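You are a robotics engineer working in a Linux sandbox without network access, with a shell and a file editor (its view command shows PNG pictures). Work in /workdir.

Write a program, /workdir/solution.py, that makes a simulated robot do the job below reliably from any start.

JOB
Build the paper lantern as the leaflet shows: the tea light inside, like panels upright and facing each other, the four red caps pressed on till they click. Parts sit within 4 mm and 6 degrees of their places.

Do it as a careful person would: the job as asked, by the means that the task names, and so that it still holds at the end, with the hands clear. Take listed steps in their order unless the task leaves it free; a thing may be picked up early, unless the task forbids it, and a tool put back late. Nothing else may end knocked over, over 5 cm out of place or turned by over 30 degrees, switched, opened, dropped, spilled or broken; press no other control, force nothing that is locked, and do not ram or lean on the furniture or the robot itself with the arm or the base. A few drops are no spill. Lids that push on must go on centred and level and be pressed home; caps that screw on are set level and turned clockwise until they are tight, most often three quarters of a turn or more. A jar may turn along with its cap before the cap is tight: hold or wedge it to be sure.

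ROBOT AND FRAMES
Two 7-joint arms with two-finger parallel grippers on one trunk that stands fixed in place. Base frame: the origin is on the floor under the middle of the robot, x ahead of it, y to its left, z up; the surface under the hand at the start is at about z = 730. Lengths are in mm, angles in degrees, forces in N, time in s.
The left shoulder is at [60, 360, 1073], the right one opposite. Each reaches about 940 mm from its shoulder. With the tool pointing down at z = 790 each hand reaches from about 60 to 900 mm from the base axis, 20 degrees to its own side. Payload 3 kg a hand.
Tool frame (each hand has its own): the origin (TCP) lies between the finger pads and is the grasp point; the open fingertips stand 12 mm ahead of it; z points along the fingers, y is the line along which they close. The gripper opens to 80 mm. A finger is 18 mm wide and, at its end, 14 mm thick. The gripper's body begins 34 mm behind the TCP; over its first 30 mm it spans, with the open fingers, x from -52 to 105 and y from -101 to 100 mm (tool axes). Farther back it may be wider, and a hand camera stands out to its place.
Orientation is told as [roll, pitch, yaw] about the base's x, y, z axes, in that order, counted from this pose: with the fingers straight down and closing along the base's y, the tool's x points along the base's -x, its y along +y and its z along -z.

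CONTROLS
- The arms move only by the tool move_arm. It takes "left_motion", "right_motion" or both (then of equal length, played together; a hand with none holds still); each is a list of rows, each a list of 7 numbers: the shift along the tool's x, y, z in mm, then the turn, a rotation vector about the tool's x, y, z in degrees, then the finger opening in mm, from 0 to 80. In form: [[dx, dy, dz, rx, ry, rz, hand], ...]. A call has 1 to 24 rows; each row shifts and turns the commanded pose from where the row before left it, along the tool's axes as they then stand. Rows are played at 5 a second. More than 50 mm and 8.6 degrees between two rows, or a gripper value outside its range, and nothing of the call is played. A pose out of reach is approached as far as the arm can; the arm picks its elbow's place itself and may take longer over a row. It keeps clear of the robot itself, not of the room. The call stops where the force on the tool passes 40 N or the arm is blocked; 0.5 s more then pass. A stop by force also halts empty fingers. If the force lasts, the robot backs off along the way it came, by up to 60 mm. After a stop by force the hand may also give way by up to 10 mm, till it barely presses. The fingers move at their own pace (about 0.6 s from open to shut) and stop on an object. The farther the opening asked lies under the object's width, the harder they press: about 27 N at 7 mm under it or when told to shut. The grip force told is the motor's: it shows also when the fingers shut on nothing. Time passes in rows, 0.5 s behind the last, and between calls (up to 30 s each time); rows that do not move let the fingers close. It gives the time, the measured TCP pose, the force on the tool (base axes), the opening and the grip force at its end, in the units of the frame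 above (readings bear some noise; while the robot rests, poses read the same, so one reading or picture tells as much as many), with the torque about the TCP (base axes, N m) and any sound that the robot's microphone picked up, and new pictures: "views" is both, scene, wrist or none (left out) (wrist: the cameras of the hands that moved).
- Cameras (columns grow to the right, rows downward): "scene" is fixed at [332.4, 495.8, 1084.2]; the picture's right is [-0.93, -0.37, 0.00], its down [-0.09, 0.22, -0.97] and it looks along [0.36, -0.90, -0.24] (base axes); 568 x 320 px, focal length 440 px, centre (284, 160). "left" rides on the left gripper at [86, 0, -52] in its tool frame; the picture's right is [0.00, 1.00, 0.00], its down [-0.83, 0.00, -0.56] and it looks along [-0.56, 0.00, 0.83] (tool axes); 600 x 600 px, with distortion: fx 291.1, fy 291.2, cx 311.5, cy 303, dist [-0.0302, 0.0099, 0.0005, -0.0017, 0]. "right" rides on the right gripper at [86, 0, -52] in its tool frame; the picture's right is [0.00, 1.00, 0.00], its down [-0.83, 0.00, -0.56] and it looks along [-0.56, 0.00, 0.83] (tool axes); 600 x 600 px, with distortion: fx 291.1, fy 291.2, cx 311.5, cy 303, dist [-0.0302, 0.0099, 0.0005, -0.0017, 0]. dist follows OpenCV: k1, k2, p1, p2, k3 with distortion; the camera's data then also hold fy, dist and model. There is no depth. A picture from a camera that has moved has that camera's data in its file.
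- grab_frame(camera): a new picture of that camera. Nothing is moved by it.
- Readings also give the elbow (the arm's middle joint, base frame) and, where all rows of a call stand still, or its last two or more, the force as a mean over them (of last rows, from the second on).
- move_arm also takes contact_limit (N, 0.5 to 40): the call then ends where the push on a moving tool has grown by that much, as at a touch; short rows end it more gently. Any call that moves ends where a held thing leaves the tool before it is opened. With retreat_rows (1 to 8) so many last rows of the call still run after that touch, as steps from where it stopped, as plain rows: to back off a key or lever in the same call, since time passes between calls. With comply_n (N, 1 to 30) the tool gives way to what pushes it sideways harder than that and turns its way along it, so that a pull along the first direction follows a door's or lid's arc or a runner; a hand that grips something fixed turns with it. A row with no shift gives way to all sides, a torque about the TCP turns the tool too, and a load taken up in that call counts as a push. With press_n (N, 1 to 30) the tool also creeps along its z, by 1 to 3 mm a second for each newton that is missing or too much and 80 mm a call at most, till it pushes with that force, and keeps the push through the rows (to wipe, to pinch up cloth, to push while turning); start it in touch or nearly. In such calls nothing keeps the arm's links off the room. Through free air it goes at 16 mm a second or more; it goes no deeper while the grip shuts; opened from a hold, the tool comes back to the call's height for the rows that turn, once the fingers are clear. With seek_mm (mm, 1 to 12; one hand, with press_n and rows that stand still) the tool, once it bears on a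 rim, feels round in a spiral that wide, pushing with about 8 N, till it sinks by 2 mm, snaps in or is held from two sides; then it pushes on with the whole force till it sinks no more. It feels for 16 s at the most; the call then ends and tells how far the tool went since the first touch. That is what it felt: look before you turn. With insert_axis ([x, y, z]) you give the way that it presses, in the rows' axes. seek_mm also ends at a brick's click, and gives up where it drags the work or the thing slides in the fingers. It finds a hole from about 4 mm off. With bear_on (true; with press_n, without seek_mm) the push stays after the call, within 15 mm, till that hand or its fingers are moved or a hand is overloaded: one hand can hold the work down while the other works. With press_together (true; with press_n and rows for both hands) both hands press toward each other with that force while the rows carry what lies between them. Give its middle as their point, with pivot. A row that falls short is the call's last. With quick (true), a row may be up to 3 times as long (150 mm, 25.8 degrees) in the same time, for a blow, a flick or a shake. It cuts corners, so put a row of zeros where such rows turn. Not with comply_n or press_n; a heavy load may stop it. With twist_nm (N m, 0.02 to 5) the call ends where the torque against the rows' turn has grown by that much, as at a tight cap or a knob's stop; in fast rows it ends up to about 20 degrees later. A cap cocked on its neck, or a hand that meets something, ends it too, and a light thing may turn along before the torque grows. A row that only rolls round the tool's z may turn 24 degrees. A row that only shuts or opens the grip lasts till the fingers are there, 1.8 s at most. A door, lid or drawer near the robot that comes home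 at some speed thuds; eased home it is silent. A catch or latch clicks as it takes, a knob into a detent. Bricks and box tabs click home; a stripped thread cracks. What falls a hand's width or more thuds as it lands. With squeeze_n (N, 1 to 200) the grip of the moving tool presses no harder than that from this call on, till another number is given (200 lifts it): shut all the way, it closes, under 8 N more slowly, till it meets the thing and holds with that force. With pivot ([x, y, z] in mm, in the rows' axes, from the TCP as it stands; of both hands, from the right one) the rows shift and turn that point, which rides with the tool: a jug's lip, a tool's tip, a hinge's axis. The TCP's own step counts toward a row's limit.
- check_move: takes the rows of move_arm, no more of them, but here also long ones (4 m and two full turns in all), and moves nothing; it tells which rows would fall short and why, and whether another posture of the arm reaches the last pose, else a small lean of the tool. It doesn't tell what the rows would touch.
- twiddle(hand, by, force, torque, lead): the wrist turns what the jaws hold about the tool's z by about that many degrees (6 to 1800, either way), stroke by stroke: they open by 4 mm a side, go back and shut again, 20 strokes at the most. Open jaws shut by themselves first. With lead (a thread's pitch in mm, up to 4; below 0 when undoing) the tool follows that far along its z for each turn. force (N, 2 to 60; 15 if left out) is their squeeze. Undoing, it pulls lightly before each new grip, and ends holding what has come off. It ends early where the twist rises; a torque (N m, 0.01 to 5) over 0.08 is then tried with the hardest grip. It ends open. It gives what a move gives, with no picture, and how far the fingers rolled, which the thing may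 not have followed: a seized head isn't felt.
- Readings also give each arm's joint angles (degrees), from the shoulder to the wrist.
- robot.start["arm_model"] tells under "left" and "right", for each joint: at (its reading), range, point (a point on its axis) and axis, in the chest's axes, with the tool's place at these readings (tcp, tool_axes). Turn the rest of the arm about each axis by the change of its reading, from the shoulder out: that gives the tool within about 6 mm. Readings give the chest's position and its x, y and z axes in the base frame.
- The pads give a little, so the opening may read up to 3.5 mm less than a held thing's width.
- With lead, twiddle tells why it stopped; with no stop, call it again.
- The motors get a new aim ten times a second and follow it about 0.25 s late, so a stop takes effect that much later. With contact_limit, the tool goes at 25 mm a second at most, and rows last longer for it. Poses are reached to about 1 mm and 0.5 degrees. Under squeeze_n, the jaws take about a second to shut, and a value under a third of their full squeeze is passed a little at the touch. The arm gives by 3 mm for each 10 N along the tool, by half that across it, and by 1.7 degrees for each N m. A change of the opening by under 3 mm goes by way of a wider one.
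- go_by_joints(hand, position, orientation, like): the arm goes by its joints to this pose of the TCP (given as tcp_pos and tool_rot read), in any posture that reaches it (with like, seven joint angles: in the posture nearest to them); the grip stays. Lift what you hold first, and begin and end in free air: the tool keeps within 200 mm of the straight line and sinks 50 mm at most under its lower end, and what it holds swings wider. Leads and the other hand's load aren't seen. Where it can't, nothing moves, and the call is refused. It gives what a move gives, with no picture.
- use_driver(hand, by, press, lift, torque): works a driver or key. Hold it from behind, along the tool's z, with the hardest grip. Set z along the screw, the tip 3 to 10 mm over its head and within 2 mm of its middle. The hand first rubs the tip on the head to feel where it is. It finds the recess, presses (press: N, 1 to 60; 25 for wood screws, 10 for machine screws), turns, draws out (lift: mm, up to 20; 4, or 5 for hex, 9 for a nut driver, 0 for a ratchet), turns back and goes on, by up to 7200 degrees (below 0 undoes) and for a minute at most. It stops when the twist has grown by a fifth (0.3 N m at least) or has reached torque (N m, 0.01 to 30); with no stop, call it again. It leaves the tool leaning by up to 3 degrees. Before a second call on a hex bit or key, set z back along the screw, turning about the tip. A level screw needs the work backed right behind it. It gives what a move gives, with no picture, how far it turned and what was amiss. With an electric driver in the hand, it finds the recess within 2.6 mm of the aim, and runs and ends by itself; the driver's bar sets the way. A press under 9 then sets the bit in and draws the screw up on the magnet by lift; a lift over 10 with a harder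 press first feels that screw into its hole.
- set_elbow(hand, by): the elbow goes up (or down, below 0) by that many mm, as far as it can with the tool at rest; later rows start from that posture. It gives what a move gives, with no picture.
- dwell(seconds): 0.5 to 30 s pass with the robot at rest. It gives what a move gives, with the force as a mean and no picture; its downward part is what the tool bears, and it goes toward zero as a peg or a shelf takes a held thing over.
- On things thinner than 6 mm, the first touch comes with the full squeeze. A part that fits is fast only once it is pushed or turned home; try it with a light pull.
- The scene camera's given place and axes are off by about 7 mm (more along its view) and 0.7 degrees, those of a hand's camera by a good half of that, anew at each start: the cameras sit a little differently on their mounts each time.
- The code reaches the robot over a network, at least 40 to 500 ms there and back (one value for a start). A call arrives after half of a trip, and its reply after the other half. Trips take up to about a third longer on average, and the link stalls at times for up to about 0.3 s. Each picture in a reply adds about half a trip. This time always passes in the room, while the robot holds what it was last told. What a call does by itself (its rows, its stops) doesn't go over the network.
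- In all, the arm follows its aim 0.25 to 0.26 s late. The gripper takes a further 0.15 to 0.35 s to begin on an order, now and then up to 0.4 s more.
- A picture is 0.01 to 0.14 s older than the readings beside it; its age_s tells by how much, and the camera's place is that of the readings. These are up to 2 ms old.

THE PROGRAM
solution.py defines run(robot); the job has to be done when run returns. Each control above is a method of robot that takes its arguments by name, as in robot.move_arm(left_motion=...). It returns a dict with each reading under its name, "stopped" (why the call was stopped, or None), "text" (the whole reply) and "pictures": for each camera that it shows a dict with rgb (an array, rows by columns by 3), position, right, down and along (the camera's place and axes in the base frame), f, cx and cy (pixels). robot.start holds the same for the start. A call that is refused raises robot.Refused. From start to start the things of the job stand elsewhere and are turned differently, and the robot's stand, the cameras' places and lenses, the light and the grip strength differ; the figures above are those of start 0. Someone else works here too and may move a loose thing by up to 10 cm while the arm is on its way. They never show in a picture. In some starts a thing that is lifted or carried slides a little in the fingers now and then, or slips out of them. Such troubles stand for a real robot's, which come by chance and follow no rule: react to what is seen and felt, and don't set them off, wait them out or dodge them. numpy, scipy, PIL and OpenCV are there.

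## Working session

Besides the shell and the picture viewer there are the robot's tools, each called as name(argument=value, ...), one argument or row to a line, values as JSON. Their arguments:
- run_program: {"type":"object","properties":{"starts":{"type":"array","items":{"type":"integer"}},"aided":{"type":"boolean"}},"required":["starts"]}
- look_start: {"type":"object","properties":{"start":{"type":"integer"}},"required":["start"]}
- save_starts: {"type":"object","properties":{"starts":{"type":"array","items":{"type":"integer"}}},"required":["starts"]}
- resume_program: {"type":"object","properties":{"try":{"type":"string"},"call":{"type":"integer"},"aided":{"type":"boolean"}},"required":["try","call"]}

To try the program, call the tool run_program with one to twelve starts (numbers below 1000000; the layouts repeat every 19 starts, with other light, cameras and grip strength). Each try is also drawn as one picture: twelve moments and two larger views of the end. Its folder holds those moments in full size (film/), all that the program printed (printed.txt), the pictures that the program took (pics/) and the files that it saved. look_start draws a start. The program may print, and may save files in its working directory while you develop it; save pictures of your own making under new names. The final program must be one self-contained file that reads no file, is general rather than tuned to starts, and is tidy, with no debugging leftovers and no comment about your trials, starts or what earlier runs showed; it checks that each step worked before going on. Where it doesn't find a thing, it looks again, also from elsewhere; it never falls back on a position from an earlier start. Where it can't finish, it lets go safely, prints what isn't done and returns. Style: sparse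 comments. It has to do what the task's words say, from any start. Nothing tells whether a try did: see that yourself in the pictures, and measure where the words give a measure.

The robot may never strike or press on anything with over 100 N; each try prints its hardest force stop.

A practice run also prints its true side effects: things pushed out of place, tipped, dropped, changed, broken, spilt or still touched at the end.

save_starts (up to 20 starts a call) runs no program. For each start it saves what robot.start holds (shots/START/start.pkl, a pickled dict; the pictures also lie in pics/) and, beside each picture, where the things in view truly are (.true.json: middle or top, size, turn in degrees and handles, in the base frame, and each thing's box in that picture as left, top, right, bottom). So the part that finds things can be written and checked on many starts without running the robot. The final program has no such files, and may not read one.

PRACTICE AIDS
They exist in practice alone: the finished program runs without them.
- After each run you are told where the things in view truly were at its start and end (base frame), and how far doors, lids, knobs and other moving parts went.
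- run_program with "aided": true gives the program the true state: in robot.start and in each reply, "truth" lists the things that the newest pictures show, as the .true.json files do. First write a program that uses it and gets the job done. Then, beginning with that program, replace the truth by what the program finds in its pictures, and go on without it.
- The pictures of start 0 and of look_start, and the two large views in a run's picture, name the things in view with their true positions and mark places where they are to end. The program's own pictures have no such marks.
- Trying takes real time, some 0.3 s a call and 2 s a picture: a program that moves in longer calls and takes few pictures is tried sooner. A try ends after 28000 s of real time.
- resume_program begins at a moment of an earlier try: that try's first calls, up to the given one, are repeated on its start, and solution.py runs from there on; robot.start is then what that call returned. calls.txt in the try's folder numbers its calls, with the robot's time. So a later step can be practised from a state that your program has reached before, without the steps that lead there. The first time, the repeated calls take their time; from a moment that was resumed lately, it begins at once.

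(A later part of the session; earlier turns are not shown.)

```bash
cd /workdir && ls && wc -l src/*.py && cat build.py && cat src/a_geom.py src/b_models.py
```

```text
build.py
pics
runs
shots
solution.py
src
start0
tmp
  186 src/a_geom.py
  139 src/b_models.py
  267 src/c_vision.py
  201 src/d_arm.py
  118 src/e_plan.py
  227 src/f_job.py
  223 src/g_hand.py
  128 src/h_build.py
  143 src/z_dev.py
 1632 total
import glob,sys,zlib,base64
mode=sys.argv[1] if len(sys.argv)>1 else 'dev'
dev=mode!='final'
s=''.join(open(f).read() for f in sorted(glob.glob('/workdir/src/[a-%s]_*.py'%('z' if dev else 'y'))))
if not dev: s=''.join(l for l in s.splitlines(True) if not l.rstrip().endswith('#D'))
if mode=='resume': s+='\n_D["resume"]=%r\n'%base64.b64encode(zlib.compress(open(sys.argv[2],'rb').read()))
compile(s,'s','exec'); open('/workdir/solution.py','w').write(s); print(s.count('\n'),'lines')
"""Builds the paper lantern: tea light, posts, blossom panels, wave panels, top frame, caps.

Poses are 4x4 matrices in the robot's base frame, in mm and degrees. Each part is found
by fitting an edge model of it to the hand cameras' pictures, before and after each move.
"""
import collections
import copy
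import functools
import itertools
import math

import cv2
import numpy as np
from scipy.ndimage import gaussian_filter1d
from scipy.optimize import least_squares
from scipy.spatial.distance import cdist
from scipy.spatial.transform import Rotation

UP = np.array([0.0, 0.0, 1.0])
CORNERS = ((1, -1), (1, 1), (-1, -1), (-1, 1))

PITCH = 52.0
BASE_HALF, BASE_HEIGHT = 72.0, 26.0
POST_BODY, TENON, PIN = 110.0, 20.0, 17.0
PANEL_HALF, PANEL_HEIGHT = 47.0, 109.0
FRAME_HALF, FRAME_INNER, FRAME_THICK = 66.0, 40.0, 8.0
BOARD_THICK = 9.0


class Trouble(Exception):
    """A step did not work out."""


# ---------------------------------------------------------------- geometry

def at(x=0.0, y=0.0, z=0.0):
    T = np.eye(4)
    T[:3, 3] = x, y, z
    return T


def spin(vector):
    T = np.eye(4)
    T[:3, :3] = cv2.Rodrigues(np.radians(np.asarray(vector, float)))[0]
    return T


def rx(a):
    return spin((a, 0, 0))


def ry(a):
    return spin((0, a, 0))


def rz(a):
    return spin((0, 0, a))


def inv(T):
    out = np.eye(4)
    out[:3, :3] = T[:3, :3].T
    out[:3, 3] = -T[:3, :3].T @ T[:3, 3]
    return out


def carry(T, points):
    return np.asarray(points, float) @ T[:3, :3].T + T[:3, 3]


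def step(x):
    return at(*x[:3]) @ spin(x[3:6])


def turn_of(T):
    return Rotation.from_matrix(T[:3, :3]).as_rotvec(degrees=True)


def norm(v):
    return float(np.linalg.norm(v))


def unit(v):
    v = np.asarray(v, float)
    return v / (np.linalg.norm(v, axis=-1, keepdims=True) + 1e-30)


def wrap(a, period=360.0):
    return (a + period / 2) % period - period / 2


def heading(v):
    return math.degrees(math.atan2(v[1], v[0]))


def lean(T):
    return math.degrees(math.acos(np.clip(T[2, 2], -1, 1)))


def span(limit, pace):
    n = int(round(limit / pace))
    return np.arange(-n, n + 1) * float(pace)


def down(yaw=0.0, tilt=0.0):
    """Fingers down. The camera rides toward yaw + 180; a positive tilt raises it."""
    return rz(yaw) @ ry(180 + tilt)


def box(x, y, z, T=None):
    lo, hi = np.array([x, y, z], float).T
    middle = at(*(lo + hi) / 2)
    return (middle if T is None else T @ middle), np.abs(hi - lo) / 2


def moved(T, boxes):
    return [(T @ B, half) for B, half in boxes]


def distances(points, boxes):
    """Each point's distance to the nearest box, below zero inside one."""
    least = np.full(len(points), 1e3)
    for B, half in boxes:
        q = np.abs((points - B[:3, 3]) @ B[:3, :3]) - half
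        least = np.minimum(least, np.linalg.norm(np.maximum(q, 0), axis=1) + np.minimum(q.max(1), 0))
    return least


def clearance(these, those, enough=30.0):
    """The least gap between two lists of boxes, up to `enough`, by their separating axes."""
    if not these or not those:
        return enough
    (A, a), (B, b) = (map(np.array, zip(*boxes)) for boxes in (these, those))
    reach_a, reach_b = (np.einsum("nij,nj->ni", np.abs(T[:, :3, :3]), half) for T, half in ((A, a), (B, b)))
    i, j = np.nonzero((np.abs(A[:, None, :3, 3] - B[:, :3, 3]) - reach_a[:, None] - reach_b).max(2) < enough)
    if not len(i):
        return enough
    Ra, Rb = A[i, :3, :3], B[j, :3, :3]
    u, v = Ra.transpose(0, 2, 1), Rb.transpose(0, 2, 1)
    axes = np.concatenate([u, v, unit(np.cross(u[:, :, None], v[:, None]).reshape(-1, 9, 3) + 1e-9)], 1)
    gaps = (np.abs(axes @ (A[i, :3, 3] - B[j, :3, 3])[..., None])
            - np.abs(axes @ Ra) @ a[i, :, None] - np.abs(axes @ Rb) @ b[j, :, None])
    return min(enough, float(gaps.max(1).min()))


def hidden(eye, points, boxes, grow=0.0, short=0.0):
    """Which points lie behind or in a box as seen from the eye, ignoring the last `short` mm."""
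    out = np.zeros(len(points), bool)
    end = 1 - short / np.linalg.norm(points - eye, axis=1)
    for B, half in boxes:
        o = (eye - B[:3, 3]) @ B[:3, :3]
        d = (points - eye) @ B[:3, :3]
        d = np.where(np.abs(d) < 1e-9, 1e-9, d)
        a, b = (-half - grow - o) / d, (half + grow - o) / d
        near, far = np.minimum(a, b).max(1), np.maximum(a, b).min(1)
        out |= (near < far) & (far > 0) & (near < end)
    return out


def skin(boxes, pace):
    points = []
    for B, half in boxes:
        axes = [np.linspace(-h, h, int(math.ceil(2 * h / pace)) + 1) for h in half]
        grid = np.stack(np.meshgrid(*axes), -1).reshape(-1, 3)
        points.append(carry(B, grid[(np.abs(grid) >= half - 1e-6).any(1)]))
    return np.vstack(points)


@functools.lru_cache(64)
def finger_boxes(gap):
    out = []
    for s in (-1, 1):
        g = gap / 2
        out += [box((-9, 9), (s * g, s * (g + 14)), (-5, 12)),
                box((-10, 10), (s * (g + 8), s * (g + 20)), (-14, -5)),
                box((-11, 11), (s * (g + 11), s * (g + 26)), (-34, -14))]
    return out


PALM = [box((-21, 21), (-101, 101), (-60, -34)), box((-28, 28), (-101, 101), (-125, -60)),
        box((-52, -28), (-17, 17), (-85, -45))]
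HAND = PALM + [box((-13, 13), (-18, 18), (-25, 0), at(86, 0, -52) @ ry(-34)),
               box((28, 80), (-7, 7), (-96, -64)),
               box((-44, 44), (-44, 44), (-260, -125)),
               box((-28, 28), (-90, 90), (-150, -125))]
PADDED_HAND = [(B, half + 2) for B, half in HAND]


# ---------------------------------------------------------------- the parts

class Shape:
    """Points on a part's edges, each with its direction and the two faces that meet there."""

    def __init__(self, solids, middle, colour):
        self.solids, self.middle, self.colour = solids, np.array(middle, float), colour
        self.screens = []
        self.rows = []

    def edge(self, a, b, n1, n2, pace=4.0, drawn=False):
        """A drawn edge shows whenever a face of it does, any other only as an outline."""
        a, b = np.array(a, float), np.array(b, float)
        count = max(1, int(round(norm(b - a) / pace)))
        for s in (np.arange(count) + 0.5) / count:
            self.rows.append([*(a + s * (b - a)), *unit(b - a), *unit(n1), *unit(n2), drawn])

    def square(self, a, b, n1, n2, pace=4.0, drawn=False, turns=(0, 90, 180, 270), centre=(0, 0, 0)):
        for angle in turns:
            R = rz(angle)[:3, :3]
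            self.edge(R @ a + centre, R @ b + centre, R @ n1, R @ n2, pace, drawn)

    def lathe(self, profile, pace, drawn=(), facets=32, foot=True):
        """A round body from (radius, height) pairs, bottom to top. Without a foot it grows out of something."""
        def point(i, angle):
            return (profile[i][0] * math.cos(angle), profile[i][0] * math.sin(angle), profile[i][1])

        def normal(i, angle):
            if i < 0 or i >= len(profile) - 1:
                return UP if i >= 0 else -UP
            dr, dz = np.subtract(profile[i + 1], profile[i])
            return (dz * math.cos(angle), dz * math.sin(angle), -dr)

        half = math.pi / facets
        for a, i in itertools.product(np.arange(facets) * 2 * half, range(len(profile))):
            if i or foot:
                self.edge(point(i, a - half), point(i, a + half), normal(i - 1, a), normal(i, a), pace, i in drawn)
            if i < len(profile) - 1:
                self.edge(point(i, a), point(i + 1, a), normal(i, a - half), normal(i, a + half), pace)

    def done(self):
        rows = np.array(self.rows)
        self.points, self.along, self.n1, self.n2 = (rows[:, i:i + 3] for i in (0, 3, 6, 9))
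        self.drawn = rows[:, 12] > 0
        self.skin = skin(self.solids, 8.0)
        return self


def make_base():
    w = BASE_HALF
    s = Shape([box((-w, w), (-w, w), (-BASE_HEIGHT, 0)), box((-24, 24), (-24, 24), (0, 7))], (0, 0, -3), "brown")
    s.square((w, 3 - w, 0), (w, w - 3, 0), (1, 0, 0), UP, 7.0)
    for sx, sy in CORNERS:
        s.square((6.15, -4.5, 0), (6.15, 4.5, 0), UP, UP, 2.0, True, centre=(sx * PITCH, sy * PITCH, 0))
    return s.done()


def make_post():
    top = POST_BODY
    s = Shape([box((-10, 10), (-10, 10), (0, top)), box((-3, 3), (-3, 3), (top, top + PIN)),
               box((-5.6, 5.6), (-5.6, 5.6), (-TENON, 0))], (0, 0, 55), "brown")
    s.screens = s.solids[:1]
    X = (1, 0, 0)
    s.square((10, 10, 2), (10, 10, top - 2), X, (0, 1, 0), 7.0)
    s.square((5.6, 5.6, 4 - TENON), (5.6, 5.6, -2), X, (0, 1, 0), 3.0)
    for side in (-1, 1):
        s.square((10, 2.6 * side, 3), (10, 2.6 * side, top - 8), X, X, 12.0, True)
        s.square((10, 5.4 * side, top), (10, 9.4 * side, top), X, UP, 1.0, True)
        s.square((10, 3.4 * side, 0), (10, 9.2 * side, 0), X, -UP, 0.8)
    s.lathe([(3, top + 3), (3, top + PIN - 4), (1, top + PIN)], 1.2, facets=16, foot=False)
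    return s.done()


def make_panel():
    w, h, pane, rail = PANEL_HALF, PANEL_HEIGHT, PANEL_HALF - 8, 7.2
    s = Shape([box((-w, w), (-2, 2), (0, h))], (0, 0, h / 2), "white")
    s.screens = [box((-w, w), (-0.3, 0.3), (0, h))]
    X, Y = np.eye(3)[:2]
    for side in (-1, 1):
        both = dict(turns=(0, 180))
        end, sill = (h, h - rail) if side > 0 else (0, rail)
        s.screens += [box((side * pane, side * w), (-2, 2), (0, h)), box((-w, w), (-2, 2), (end, sill))]
        s.square((w, 2 * side, 2), (w, 2 * side, h - 2), X, side * Y, 5.0, **both)
        s.square((2 - w, 2, end), (w - 2, 2, end), Y, side * UP, 5.0, **both)
        s.square((w, -1.2, end), (w, 1.2, end), X, side * UP, 0.4, **both)
        for y, drawn in ((2, False), (0.3, True)):
            s.square((pane, y * side, 10), (pane, y * side, h - 10), -X, side * Y, 9.0, drawn, **both)
            s.square((3 - pane, y, sill), (pane - 3, y, sill), Y, -side * UP, 9.0, drawn, **both)
    return s.done()


def make_frame():
    w, i, h = FRAME_HALF, FRAME_INNER, FRAME_THICK
    bars = [box((i, w), (-w, w), (0, h), rz(a)) for a in (0, 90, 180, 270)]
    s = Shape(bars, (0, 0, h / 2), "brown")
    s.screens = bars
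    for z, face in ((0, -UP), (h, UP)):
        s.square((w, 3 - w, z), (w, w - 3, z), (1, 0, 0), face, 7.0)
        s.square((i, 3 - i, z), (i, i - 3, z), (-1, 0, 0), face, 7.0)
    for sx, sy in CORNERS:
        s.square((3.8, -0.5, h), (3.8, 0.5, h), UP, UP, 1.0, True, range(0, 360, 30), (sx * PITCH, sy * PITCH, 0))
    return s.done()


def round_solid(radius, height):
    return [box((-0.924 * radius, 0.924 * radius), (-0.383 * radius, 0.383 * radius), (0, height), rz(a))
            for a in (0, 45, 90, 135)]


def make_light():
    s = Shape(round_solid(19, 19.5) + [box((-4, 4), (-4, 4), (19, 36))], (0, 0, 10), "white")
    s.screens = round_solid(18.4, 19)
    s.lathe([(18.9, 0), (18.9, 18.2), (18.3, 19.5)], 2.0, drawn=(1,))
    s.lathe([(4.1, 22), (4.35, 25), (3.45, 29), (1.8, 33), (0.5, 35.2)], 2.5, facets=12, foot=False)
    return s.done()


def make_cap():
    s = Shape(round_solid(9, 18), (0, 0, 9), "red")
    s.lathe([(8.6, 0), (8.6, 11.5), (8.2, 14.5), (6.7, 16.6), (2.5, 18)], 1.5)
    return s.done()


SHAPES = dict(base=make_base(), post=make_post(), panel=make_panel(), frame=make_frame(),
              light=make_light(), cap=make_cap())

# The board with its racks and leaflet, in the base's frame: origin on top of the base, leaflet toward +x.
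BOARD = box((-200, 335), (-355, 355), (-BASE_HEIGHT - BOARD_THICK, -BASE_HEIGHT))
TABLE = box((-900, 900), (-1200, 1200), (-200, -BASE_HEIGHT - BOARD_THICK))
POST_SLOTS = [at(-108 + 52 * k, 145, -6) for k in range(4)]
PANEL_SLOTS = [at(-125 + 58 * k, 265, -BASE_HEIGHT) @ rz(90) for k in range(4)]
FRAME_SLOT = at(-30, -260, -14)
FIXTURES = [BOARD, TABLE,
            box((-130, 70), (128, 162), (-BASE_HEIGHT, -6)),
            *(box((-55, 55), (-8, 8), (0, 12), slot) for slot in PANEL_SLOTS),
            *(box((-76, 76), (24 * s, 32 * s), (-12, 0), FRAME_SLOT) for s in (-1, 1)),
            box((0, 60), (-212, 212), (-8, 310), at(138, 0, -21) @ ry(30))]
```

```bash
cd /workdir && cat src/c_vision.py src/d_arm.py
```

```text
# ---------------------------------------------------------------- vision

# Tests on log(red / green), log(blue / green) and green, once the camera's tint is taken off.
COLOURS = dict(
    brown=lambda u, v, g: (u - v > 0.2) & (u < 0.55) & (v > -0.45) & (g < 112),
    red=lambda u, v, g: u > 0.55,
    white=lambda u, v, g: (u - v > -0.07) & (u - v < 0.2) & (g > 135),
    blue=lambda u, v, g: v - u > 0.42,
)
BOARD_CHROMA = np.array([-0.095, 0.085])


def camera_pose(picture):
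    u, _, v = np.linalg.svd(np.array([picture["right"], picture["down"], picture["along"]], float).T)
    T = at(*picture["position"])
    T[:3, :3] = u @ v
    return T


def sample(image, uv):
    flat = uv.reshape(-1, 2).astype(np.float32)
    count = len(flat)
    flat = np.pad(flat, ((0, -count % 1024), (0, 0))).reshape(-1, 1024, 2)
    out = cv2.remap(image, flat, None, cv2.INTER_LINEAR, borderMode=cv2.BORDER_CONSTANT)
    return out.reshape(-1, *image.shape[2:])[:count].reshape(*uv.shape[:-1], *image.shape[2:])


class View:
    """A picture, its camera's pose and the solids that block its sight."""

    def __init__(self, picture, offset, tint, blocks):
        self.rgb = np.ascontiguousarray(picture["rgb"][..., :3], np.float32)
        self.tint = tint
        self.told = camera_pose(picture)
        self.eye = self.told @ offset
        self.focal = np.array([picture["f"], picture.get("fy", picture["f"])], float)
        self.centre = np.array([picture["cx"], picture["cy"]], float)
        self.dist = np.array(picture.get("dist", np.zeros(5)), float)
        self.blocks = blocks
        self.tensors = {}

    def within(self, frame, blocks=()):
        """The same picture told in another frame, with more things in the way."""
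        other = copy.copy(self)
        other.eye = inv(frame) @ self.eye
        other.blocks = moved(inv(frame), self.blocks + list(blocks))
        return other

    def project(self, points):
        q = (points - self.eye[:3, 3]) @ self.eye[:3, :3]
        depth = np.maximum(q[..., 2], 1e-3)
        x, y = np.clip(q[..., 0] / depth, -1.9, 1.9), np.clip(q[..., 1] / depth, -1.9, 1.9)
        k1, k2, p1, p2, k3 = self.dist
        r2 = x * x + y * y
        g = 1 + r2 * (k1 + r2 * (k2 + r2 * k3))
        bent = np.stack([x * g + 2 * p1 * x * y + p2 * (r2 + 2 * x * x),
                         y * g + 2 * p2 * x * y + p1 * (r2 + 2 * y * y)], -1)
        return bent * self.focal + self.centre

    def rays(self, uv):
        K = np.array([[self.focal[0], 0, self.centre[0]], [0, self.focal[1], self.centre[1]], [0, 0, 1]])
        flat = cv2.undistortPoints(np.array(uv, float).reshape(-1, 1, 2), K, self.dist).reshape(-1, 2)
        return unit(np.c_[flat, np.ones(len(flat))] @ self.eye[:3, :3].T)

    def on_level(self, uv, z):
        d = self.rays(uv)
        return self.eye[:3, 3] + d * ((z - self.eye[2, 3]) / np.minimum(d[:, 2], -1e-3))[:, None]

    def sees(self, points, grow=0.7, short=2.5):
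        uv = self.project(points)
        inside = (uv > 4).all(1) & (uv < np.array(self.rgb.shape[1::-1]) - 5).all(1)
        ahead = (points - self.eye[:3, 3]) @ self.eye[:3, 2] > 15
        return inside & ahead & ~hidden(self.eye[:3, 3], points, self.blocks, grow, short)

    def chroma(self):
        logs = np.log(cv2.GaussianBlur(self.rgb, (0, 0), 0.8) + 6)
        return logs[..., (0, 2)] - logs[..., 1:2]

    def mask(self, colour):
        u, v = np.moveaxis(self.chroma() - self.tint, 2, 0)
        return COLOURS[colour](u, v, self.rgb[..., 1]).astype(np.float32)

    def tensor(self, blur):
        """Squared colour gradients relative to the brightness, as xx, xy, yy."""
        if blur not in self.tensors:
            soft = cv2.GaussianBlur(self.rgb, (0, 0), 0.8)
            level = soft.mean(2, keepdims=True) + 40
            gx, gy = (cv2.Sobel(soft, -1, a, 1 - a) / (8 * level) for a in (1, 0))
            J = np.dstack([(gx * gx).sum(2), (gx * gy).sum(2), (gy * gy).sum(2)])
            J /= (J[..., :1] + J[..., 2:]) + 0.04 ** 2
            self.tensors[blur] = cv2.GaussianBlur(J, (0, 0), blur)
        return self.tensors[blur]


def outline(shape, T, view):
    """Indices of the edge points that show in the view."""
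    eye = carry(inv(T), view.eye[:3, 3])
    to_eye = unit(eye - shape.points)
    a, b = (to_eye * shape.n1).sum(1), (to_eye * shape.n2).sum(1)
    index = np.flatnonzero((a * b < 0) | (shape.drawn & (np.minimum(a, b) > 0.12)))
    points = shape.points[index]
    return index[view.sees(carry(T, points)) & ~hidden(eye, points, shape.screens, -0.2, 0.5)]


def normals(view, points, along):
    uv = view.project(points)
    t = unit(view.project(points + 0.2 * along) - uv)
    return uv, np.stack([t[..., 1], -t[..., 0]], -1)


def match(shape, T, view, reach):
    """For each shown edge point, the nearest strong picture edge across it."""
    index = outline(shape, T, view)
    if not len(index):
        return index, np.zeros((0, 2)), np.zeros((0, 2)), 0
    uv, n = normals(view, carry(T, shape.points[index]), shape.along[index] @ T[:3, :3].T)
    s = span(reach + 3, 0.5)
    line = uv[:, None] + n[:, None] * s[:, None]
    t = n[:, None, ::-1] * (1, -1)
    colour = sum(sample(view.rgb, line + k * t) for k in (-0.8, 0, 0.8)) / 3
    slope = np.linalg.norm(gaussian_filter1d(colour, 1.3, axis=1, order=1), axis=2) * 2
    left, mid, right = slope[:, 4:-6], slope[:, 5:-5], slope[:, 6:-4]
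    strength = mid / (colour.mean(2)[:, 5:-5] + 40)
    peak = (mid >= left) & (mid > right) & (strength > 0.025)
    worth = peak * np.sqrt(strength) * np.exp(-0.5 * (s[5:-5] / reach) ** 2)
    pick = np.arange(len(uv)), worth.argmax(1)
    shift = s[5:-5][pick[1]] + 0.25 * (left - right)[pick] / np.minimum((left - 2 * mid + right)[pick], -1e-6)
    found = worth[pick] > 0
    return index[found], (uv + n * shift[:, None])[found], n[found], len(index)


def misfit(shape, T, view, matches):
    index, uv, n, _ = matches
    return ((view.project(carry(T, shape.points[index])) - uv) * n).sum(1)


def agreement(shape, T, views):
    """The share of the shown edge points that lie on a picture edge, and their number."""
    hits = shown = 0
    for view in views:
        matches = match(shape, T, view, 1.5)
        hits += np.exp(-0.5 * (misfit(shape, T, view, matches) / 0.8) ** 2).sum()
        shown += matches[3]
    return hits / max(shown, 25), shown


def refine(shape, T, views, pivot, spread, reaches=(3.5, 2.5, 1.5, 1.5)):
    """Fits the pose by steps in the pivot's axes, each held back by its spread (0 locks it)."""
    spread = np.array(spread, float)
    free = np.flatnonzero(spread)
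    rest = inv(pivot) @ T
    x = np.zeros(6)
    for reach in reaches:
        matched = [match(shape, pivot @ step(x) @ rest, view, reach) for view in views]

        def errors(x):
            T = pivot @ step(x) @ rest
            return np.concatenate([misfit(shape, T, v, m) for v, m in zip(views, matched)])

        for _ in range(3):
            r = errors(x)
            J = np.stack([(errors(x + 0.01 * np.eye(6)[i]) - r) / 0.01 for i in free], 1)
            w = 1 / (1 + (r / (0.35 * reach)) ** 2) ** 2
            prior = 1 / spread[free] ** 2
            x[free] -= np.linalg.solve(J.T @ (J * w[:, None]) + np.diag(prior), J.T @ (w * r) + prior * x[free])
    return pivot @ step(x) @ rest


def scores(shape, T, views, poses, blur):
    """How well picture edges run along the outline at each pose near T."""
    total, count = np.zeros(len(poses)), 0
    for view in views:
        index = outline(shape, T, view)
        index = index[::1 + len(index) // 130]
        if not len(index):
            continue
        count += len(index)
        for i in range(0, len(poses), 1500):
            R = poses[i:i + 1500, :3, :3].transpose(0, 2, 1)
            uv, n = normals(view, shape.points[index] @ R + poses[i:i + 1500, None, :3, 3], shape.along[index] @ R)
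            J = sample(view.tensor(blur), uv)
            across = J[..., 0] * n[..., 0] ** 2 + 2 * J[..., 1] * n[..., 0] * n[..., 1] + J[..., 2] * n[..., 1] ** 2
            total[i:i + 1500] += (2 * across - J[..., 0] - J[..., 2]).sum(1)
    return total / max(count, 25)


def locate(shape, T, views, pivot, grid, spread, tries=5):
    """Searches a grid of steps {axis: values} round T, then fits. Gives pose and agreement."""
    steps = np.zeros((int(np.prod([len(v) for v in grid.values()])), 6))
    steps[:, list(grid)] = list(itertools.product(*grid.values()))
    moves = np.tile(np.eye(4), (len(steps), 1, 1))
    moves[:, :3, :3] = Rotation.from_rotvec(steps[:, 3:], degrees=True).as_matrix()
    moves[:, :3, 3] = steps[:, :3]
    poses = pivot @ moves @ inv(pivot) @ T
    pace = np.ones(6)
    for axis, values in grid.items():
        pace[axis] = values[1] - values[0] if len(values) > 1 else 1
    pixels = max(v.focal[0] / norm(carry(T, shape.middle) - v.eye[:3, 3]) for v in views) * pace[min(grid)]
    score = scores(shape, T, views, poses, float(np.clip(round(pixels * 0.8) / 2, 0.5, 3)))
    best = (T, 0.0)
    for _ in range(tries):
        i = score.argmax()
        if score[i] <= 0:
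            break
        score[(np.abs(steps - steps[i]) <= 2.1 * pace).all(1)] = -1
        fitted = refine(shape, poses[i], views, pivot @ at(*steps[i, :3]), spread)
        quality = agreement(shape, fitted, views)[0]
        if quality > best[1]:
            best = (fitted, quality)
    return best


def calibrate(views, base, base_known):
    """The camera's true place on its mount and the base's pose, from several views of the base."""
    shape = SHAPES["base"]
    grid = {0: span(11, 1), 1: span(11, 1), 5: span(3, 1)}
    poses = [locate(shape, base, [view], base, grid, (5, 5, 6, 0.7, 0.7, 2))[0] for view in views]
    spread = np.array([6, 6, 6, 0.7, 0.7, 0.7] + [0.02 if base_known else 30] * 4)
    x = np.zeros(10)

    def placed(x):
        for view in views:
            view.eye = view.told @ step(x[:6])
        return base @ at(*x[6:9]) @ rz(x[9])

    for reach in (1.5, 3.0, 1.5, 1.5):
        matched = [match(shape, T, view, reach) for T, view in zip(poses, views)]

        def errors(x):
            T = placed(x)
            return np.concatenate([misfit(shape, T, v, m) for v, m in zip(views, matched)] + [0.5 * x / spread])

        x = least_squares(errors, x, loss="soft_l1", f_scale=0.5).x
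        x = least_squares(errors, x, loss="cauchy", f_scale=0.5).x
        poses = [placed(x)] * len(views)
    return step(x[:6]), poses[0], [agreement(shape, poses[0], [view])[0] for view in views]


def spots(shape, rest, yaws, views, level, area, pace=3.0):
    """Poses, best first, at which the part's footprint covers its colour. `level` gives its middle's z."""
    xs, ys = np.arange(*area[0], pace), np.arange(*area[1], pace)
    grid = np.stack(np.meshgrid(xs, ys, indexing="ij"), -1).reshape(-1, 2)
    grid = np.c_[grid, level(grid)]
    hits, looks = np.zeros((2, len(grid)), np.float32)
    for view in views:
        seen = view.sees(grid, 2.0)
        looks += seen
        hits += seen * sample(view.mask(shape.colour), view.project(grid))
    hits, looks = hits.reshape(len(xs), -1), looks.reshape(len(xs), -1)
    ticks = span(np.abs(shape.skin - shape.middle).max() * 1.42 + 12, pace)
    plane = np.stack(np.meshgrid(ticks, ticks, [0.0], indexing="ij"), -1).reshape(-1, 3)
    turns = [rz(yaw) @ rest @ at(*-shape.middle) for yaw in yaws]
    maps = []
    for T in turns:
        d = distances(plane, moved(T, shape.solids)).reshape(len(ticks), -1)
        shares = []
        for kernel in (d < -1, (d > 3) & (d < 11)):
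            kernel = kernel.astype(np.float32)
            shares.append(cv2.filter2D(hits, -1, kernel) / np.maximum(cv2.filter2D(looks, -1, kernel), 0.8 * kernel.sum()))
        maps.append(shares[0] - shares[1])
    score, which = np.max(maps, 0).ravel(), np.argmax(maps, 0).ravel()
    while score.max() > 0.25:
        i = score.argmax()
        yield at(*grid[i]) @ turns[which[i]]
        score[np.linalg.norm(grid - grid[i], axis=1) < 18] = 0


# ---------------------------------------------------------------- the arms

WRIST, WRIST_OFFSET, ARM_REACH, ROLL_RANGE = 207.0, 88.0, 700.0, 148.0


def raised(T, height):
    return at(0, 0, height) @ T


def tool_lean(T):
    return 180 - lean(T)


def room(T, solids, opening, load=(), enough=30.0):
    """The least gap that the hand, its fingers and its load leave at pose T."""
    return clearance(moved(T, [*PADDED_HAND, *finger_boxes(opening), *load]), solids, enough)


class Arm:
    def __init__(self, robot, state, side):
        self.robot, self.state, self.side = robot, state, side
        self.sign = 1 if side == "left" else -1
        self.shoulder = np.add(state["arm_model"][side]["point"][0], state["chest position"])
        self.read_pose()
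        self.mount = inv(self.pose) @ camera_pose(state["pictures"][side])
        self.offset, self.tint = np.eye(4), np.zeros(2)
        self.midway = 0.0  # the tool's y at which the camera sees the jaws meet
        self.opening = 80.0
        self.load = self.hold = None

    def read(self, name):
        return self.state[f"{self.side}_{name}"]

    def read_pose(self):
        self.pose = at(*self.read("tcp_pos"))
        self.pose[:3, :3] = Rotation.from_euler("xyz", self.read("tool_rot"), degrees=True).as_matrix() * (-1, 1, -1)

    @property
    def gap(self):
        return float(np.clip(self.read("finger_gap"), 0, 80))

    def solids(self):
        return moved(self.pose, HAND + finger_boxes(self.gap))

    def look(self):
        picture = self.robot.grab_frame(camera=self.side)["pictures"][self.side]
        self.pose = camera_pose(picture) @ inv(self.mount)
        return View(picture, self.offset, self.tint, moved(self.pose, PALM + finger_boxes(self.gap)))

    def correct(self, view):
        view.eye, view.tint = view.told @ self.offset, self.tint
        return view

    def facing(self, point, yaw, tilt, distance, aside=0.0, below=0.0):
        """The tool pose from which the camera has the point at that place before it."""
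        T = down(yaw, tilt)
        return at(*(point - carry(T @ self.mount, (aside, -below, distance)))) @ T

    def split(self, T):
        """A tool pose as position, swing off the vertical, and yaw counted within the wrist's range."""
        axis = np.cross(-UP, T[:3, 2])
        swing = unit(axis) * tool_lean(T)
        middle = self.middle_yaw(T)
        return np.r_[T[:3, 3], swing[:2], middle + wrap(heading(-(spin(-swing) @ T)[:3, 0]) - middle)]

    def middle_yaw(self, T):
        return heading(T[:3, 3] - self.shoulder) - 45 * self.sign

    def spare_reach(self, T):
        d = T[:3, 3] - WRIST * T[:3, 2] - self.shoulder
        along = d @ T[:3, 2]
        return ARM_REACH - math.hypot(along, math.sqrt(max(d @ d - along ** 2, 0)) - WRIST_OFFSET)

    def reaches(self, T):
        return self.spare_reach(T) >= 0 and abs(self.split(T)[5] - self.middle_yaw(T)) <= ROLL_RANGE

    def track(self, T):
        """Points under the arm, seen from above, with the tool at T."""
        return np.linspace(self.shoulder, T[:3, 3] - WRIST * T[:3, 2], 25)[:, :2]

    def drawn_in(self, T):
        inward = unit((self.shoulder - T[:3, 3]) * (1, 1, 0))
        return at(*inward * min(self.spare_reach(T), 0) * -1.15) @ T

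    def between(self, a, b, pace, turn=8.0):
        a, b = self.split(a), self.split(b)
        d = b - a
        count = max(1, math.ceil(max(norm(d[:3]) / pace, (norm(d[3:5]) + abs(d[5])) / turn)))
        return [at(*v[:3]) @ spin((v[3], v[4], 0)) @ down(v[5]) for v in np.linspace(a, b, count + 1)[1:]]

    def rows(self, path, pace, turn=8.0, pause=1):
        out, last = [], self.pose
        for goal in path:
            for T in self.between(last, goal, pace, turn):
                change = inv(last) @ T
                out.append([*map(float, change[:3, 3]), *map(float, turn_of(change)), self.opening])
                last = T
            out += self.still(pause)
        return out

    def still(self, count):
        return [[0.0] * 6 + [self.opening]] * count

    def can(self, path):
        rows = self.rows(path, 1000, 70, 0)[:24]
        try:
            return "fall short:" not in self.robot.check_move(**{self.side + "_motion": rows})["text"]
        except self.robot.Refused:
            return False

    def play(self, rows, **options):
        """Plays the rows and tells why they were stopped, if they were."""
        for i in range(0, len(rows), 24):
            self.send(rows[i:i + 24], **options)
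            stopped = self.state["stopped"]
            if self.load:
                self.feel_load(stopped)
            if stopped:
                return stopped
        return None

    def send(self, rows, **options):
        try:
            reply = self.robot.move_arm(**{self.side + "_motion": rows}, **options)
        except self.robot.Refused as refusal:
            raise Trouble(f"a move was refused: {refusal}")
        self.state.update(reply)
        self.state["sounds"] += (reply.get("heard") or "").replace(",", " ").split()
        self.read_pose()

    def feel_load(self, stopped):
        part = self.load
        part.pose = self.pose @ self.hold
        if stopped:
            self.send(self.still(3))
        if self.gap < 1.5:
            self.load, part.lost = None, True
            raise Trouble(f"the {part.name} slipped out of the fingers")

    def go(self, *path, pace=40.0, **options):
        stopped = self.play(self.rows(path, pace), **options)
        miss = inv(self.pose) @ path[-1]
        return stopped or ("it fell short" if norm(miss[:3, 3]) > 8 or norm(turn_of(miss)) > 4 else None)

    def rise(self, height, pace=10.0):
        return self.go(self.drawn_in(raised(self.pose, height)), pace=pace)

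    def set_fingers(self, opening):
        self.opening = float(np.clip(opening, 0, 80))
        self.play(self.still(3))

    def align(self, goal, tip=(0, 0, 0), within=0.3):
        """Small yielding moves till the point `tip` of the tool is where the goal has it."""
        for attempt in range(8):
            error = carry(goal, tip) - carry(self.pose, tip)
            askew = norm(turn_of(inv(self.pose) @ goal)) > 0.6 + 0.15 * attempt
            if not askew and norm(error * (1, 1, 0.4)) < within + 0.03 * attempt:
                return True
            if askew or norm(error) > 8:
                self.go(goal, pace=8.0, contact_limit=8)
            else:
                self.play(self.rows([at(*error) @ self.pose], 4.0, pause=0), comply_n=5)
        return False

    def press(self, force, rows, **options):
        """Creeps straight down till it bears with that force."""
        axis = [float(v) for v in -self.pose[2, :3]]
        return self.play(self.still(rows), press_n=force, insert_axis=axis, **options)

    def route(self, goal, solids, opening):
        """Up, across and down again, no higher than needed. None if there is no such way."""
        load = moved(self.hold, self.load.shape.solids) if self.load else ()
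        opening = self.gap if self.load else max(self.gap, opening)
        start, tight, wanted = self.pose, [], 24 if self.load else 16
        at_start, at_goal = (room(T, solids, opening, load) for T in (start, goal))

        def least(a, b, needed):
            gap = 30.0
            for T in self.between(a, b, 15, 8):
                gap = min(gap, room(T, solids, opening, load))
                if gap < needed:
                    break
            return gap

        def ways():
            for lift in (0, 20, 45, 70, 100, 130, 165, 200, 240):
                level = max(start[2, 3], goal[2, 3]) + lift
                a, b = (self.drawn_in(raised(T, level - T[2, 3])) for T in (start, goal))
                if least(start, a, -50) < min(at_start - 1.5, 3) or least(goal, b, -50) < min(at_goal - 1.5, 3):
                    continue
                gap = min(least(a, b, 5), room(a, solids, opening, load))
                path = [T for T, end in ((a, start), (b, goal)) if norm(T[:3, 3] - end[:3, 3]) > 3] + [goal]
                if gap >= wanted:
                    yield path
                elif gap >= 5:
                    tight.append((gap, path))
            yield from (path for _, path in sorted(tight, key=lambda way: -way[0]))

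        return next((path for path in itertools.islice(ways(), 4) if self.can(path)), None)
```

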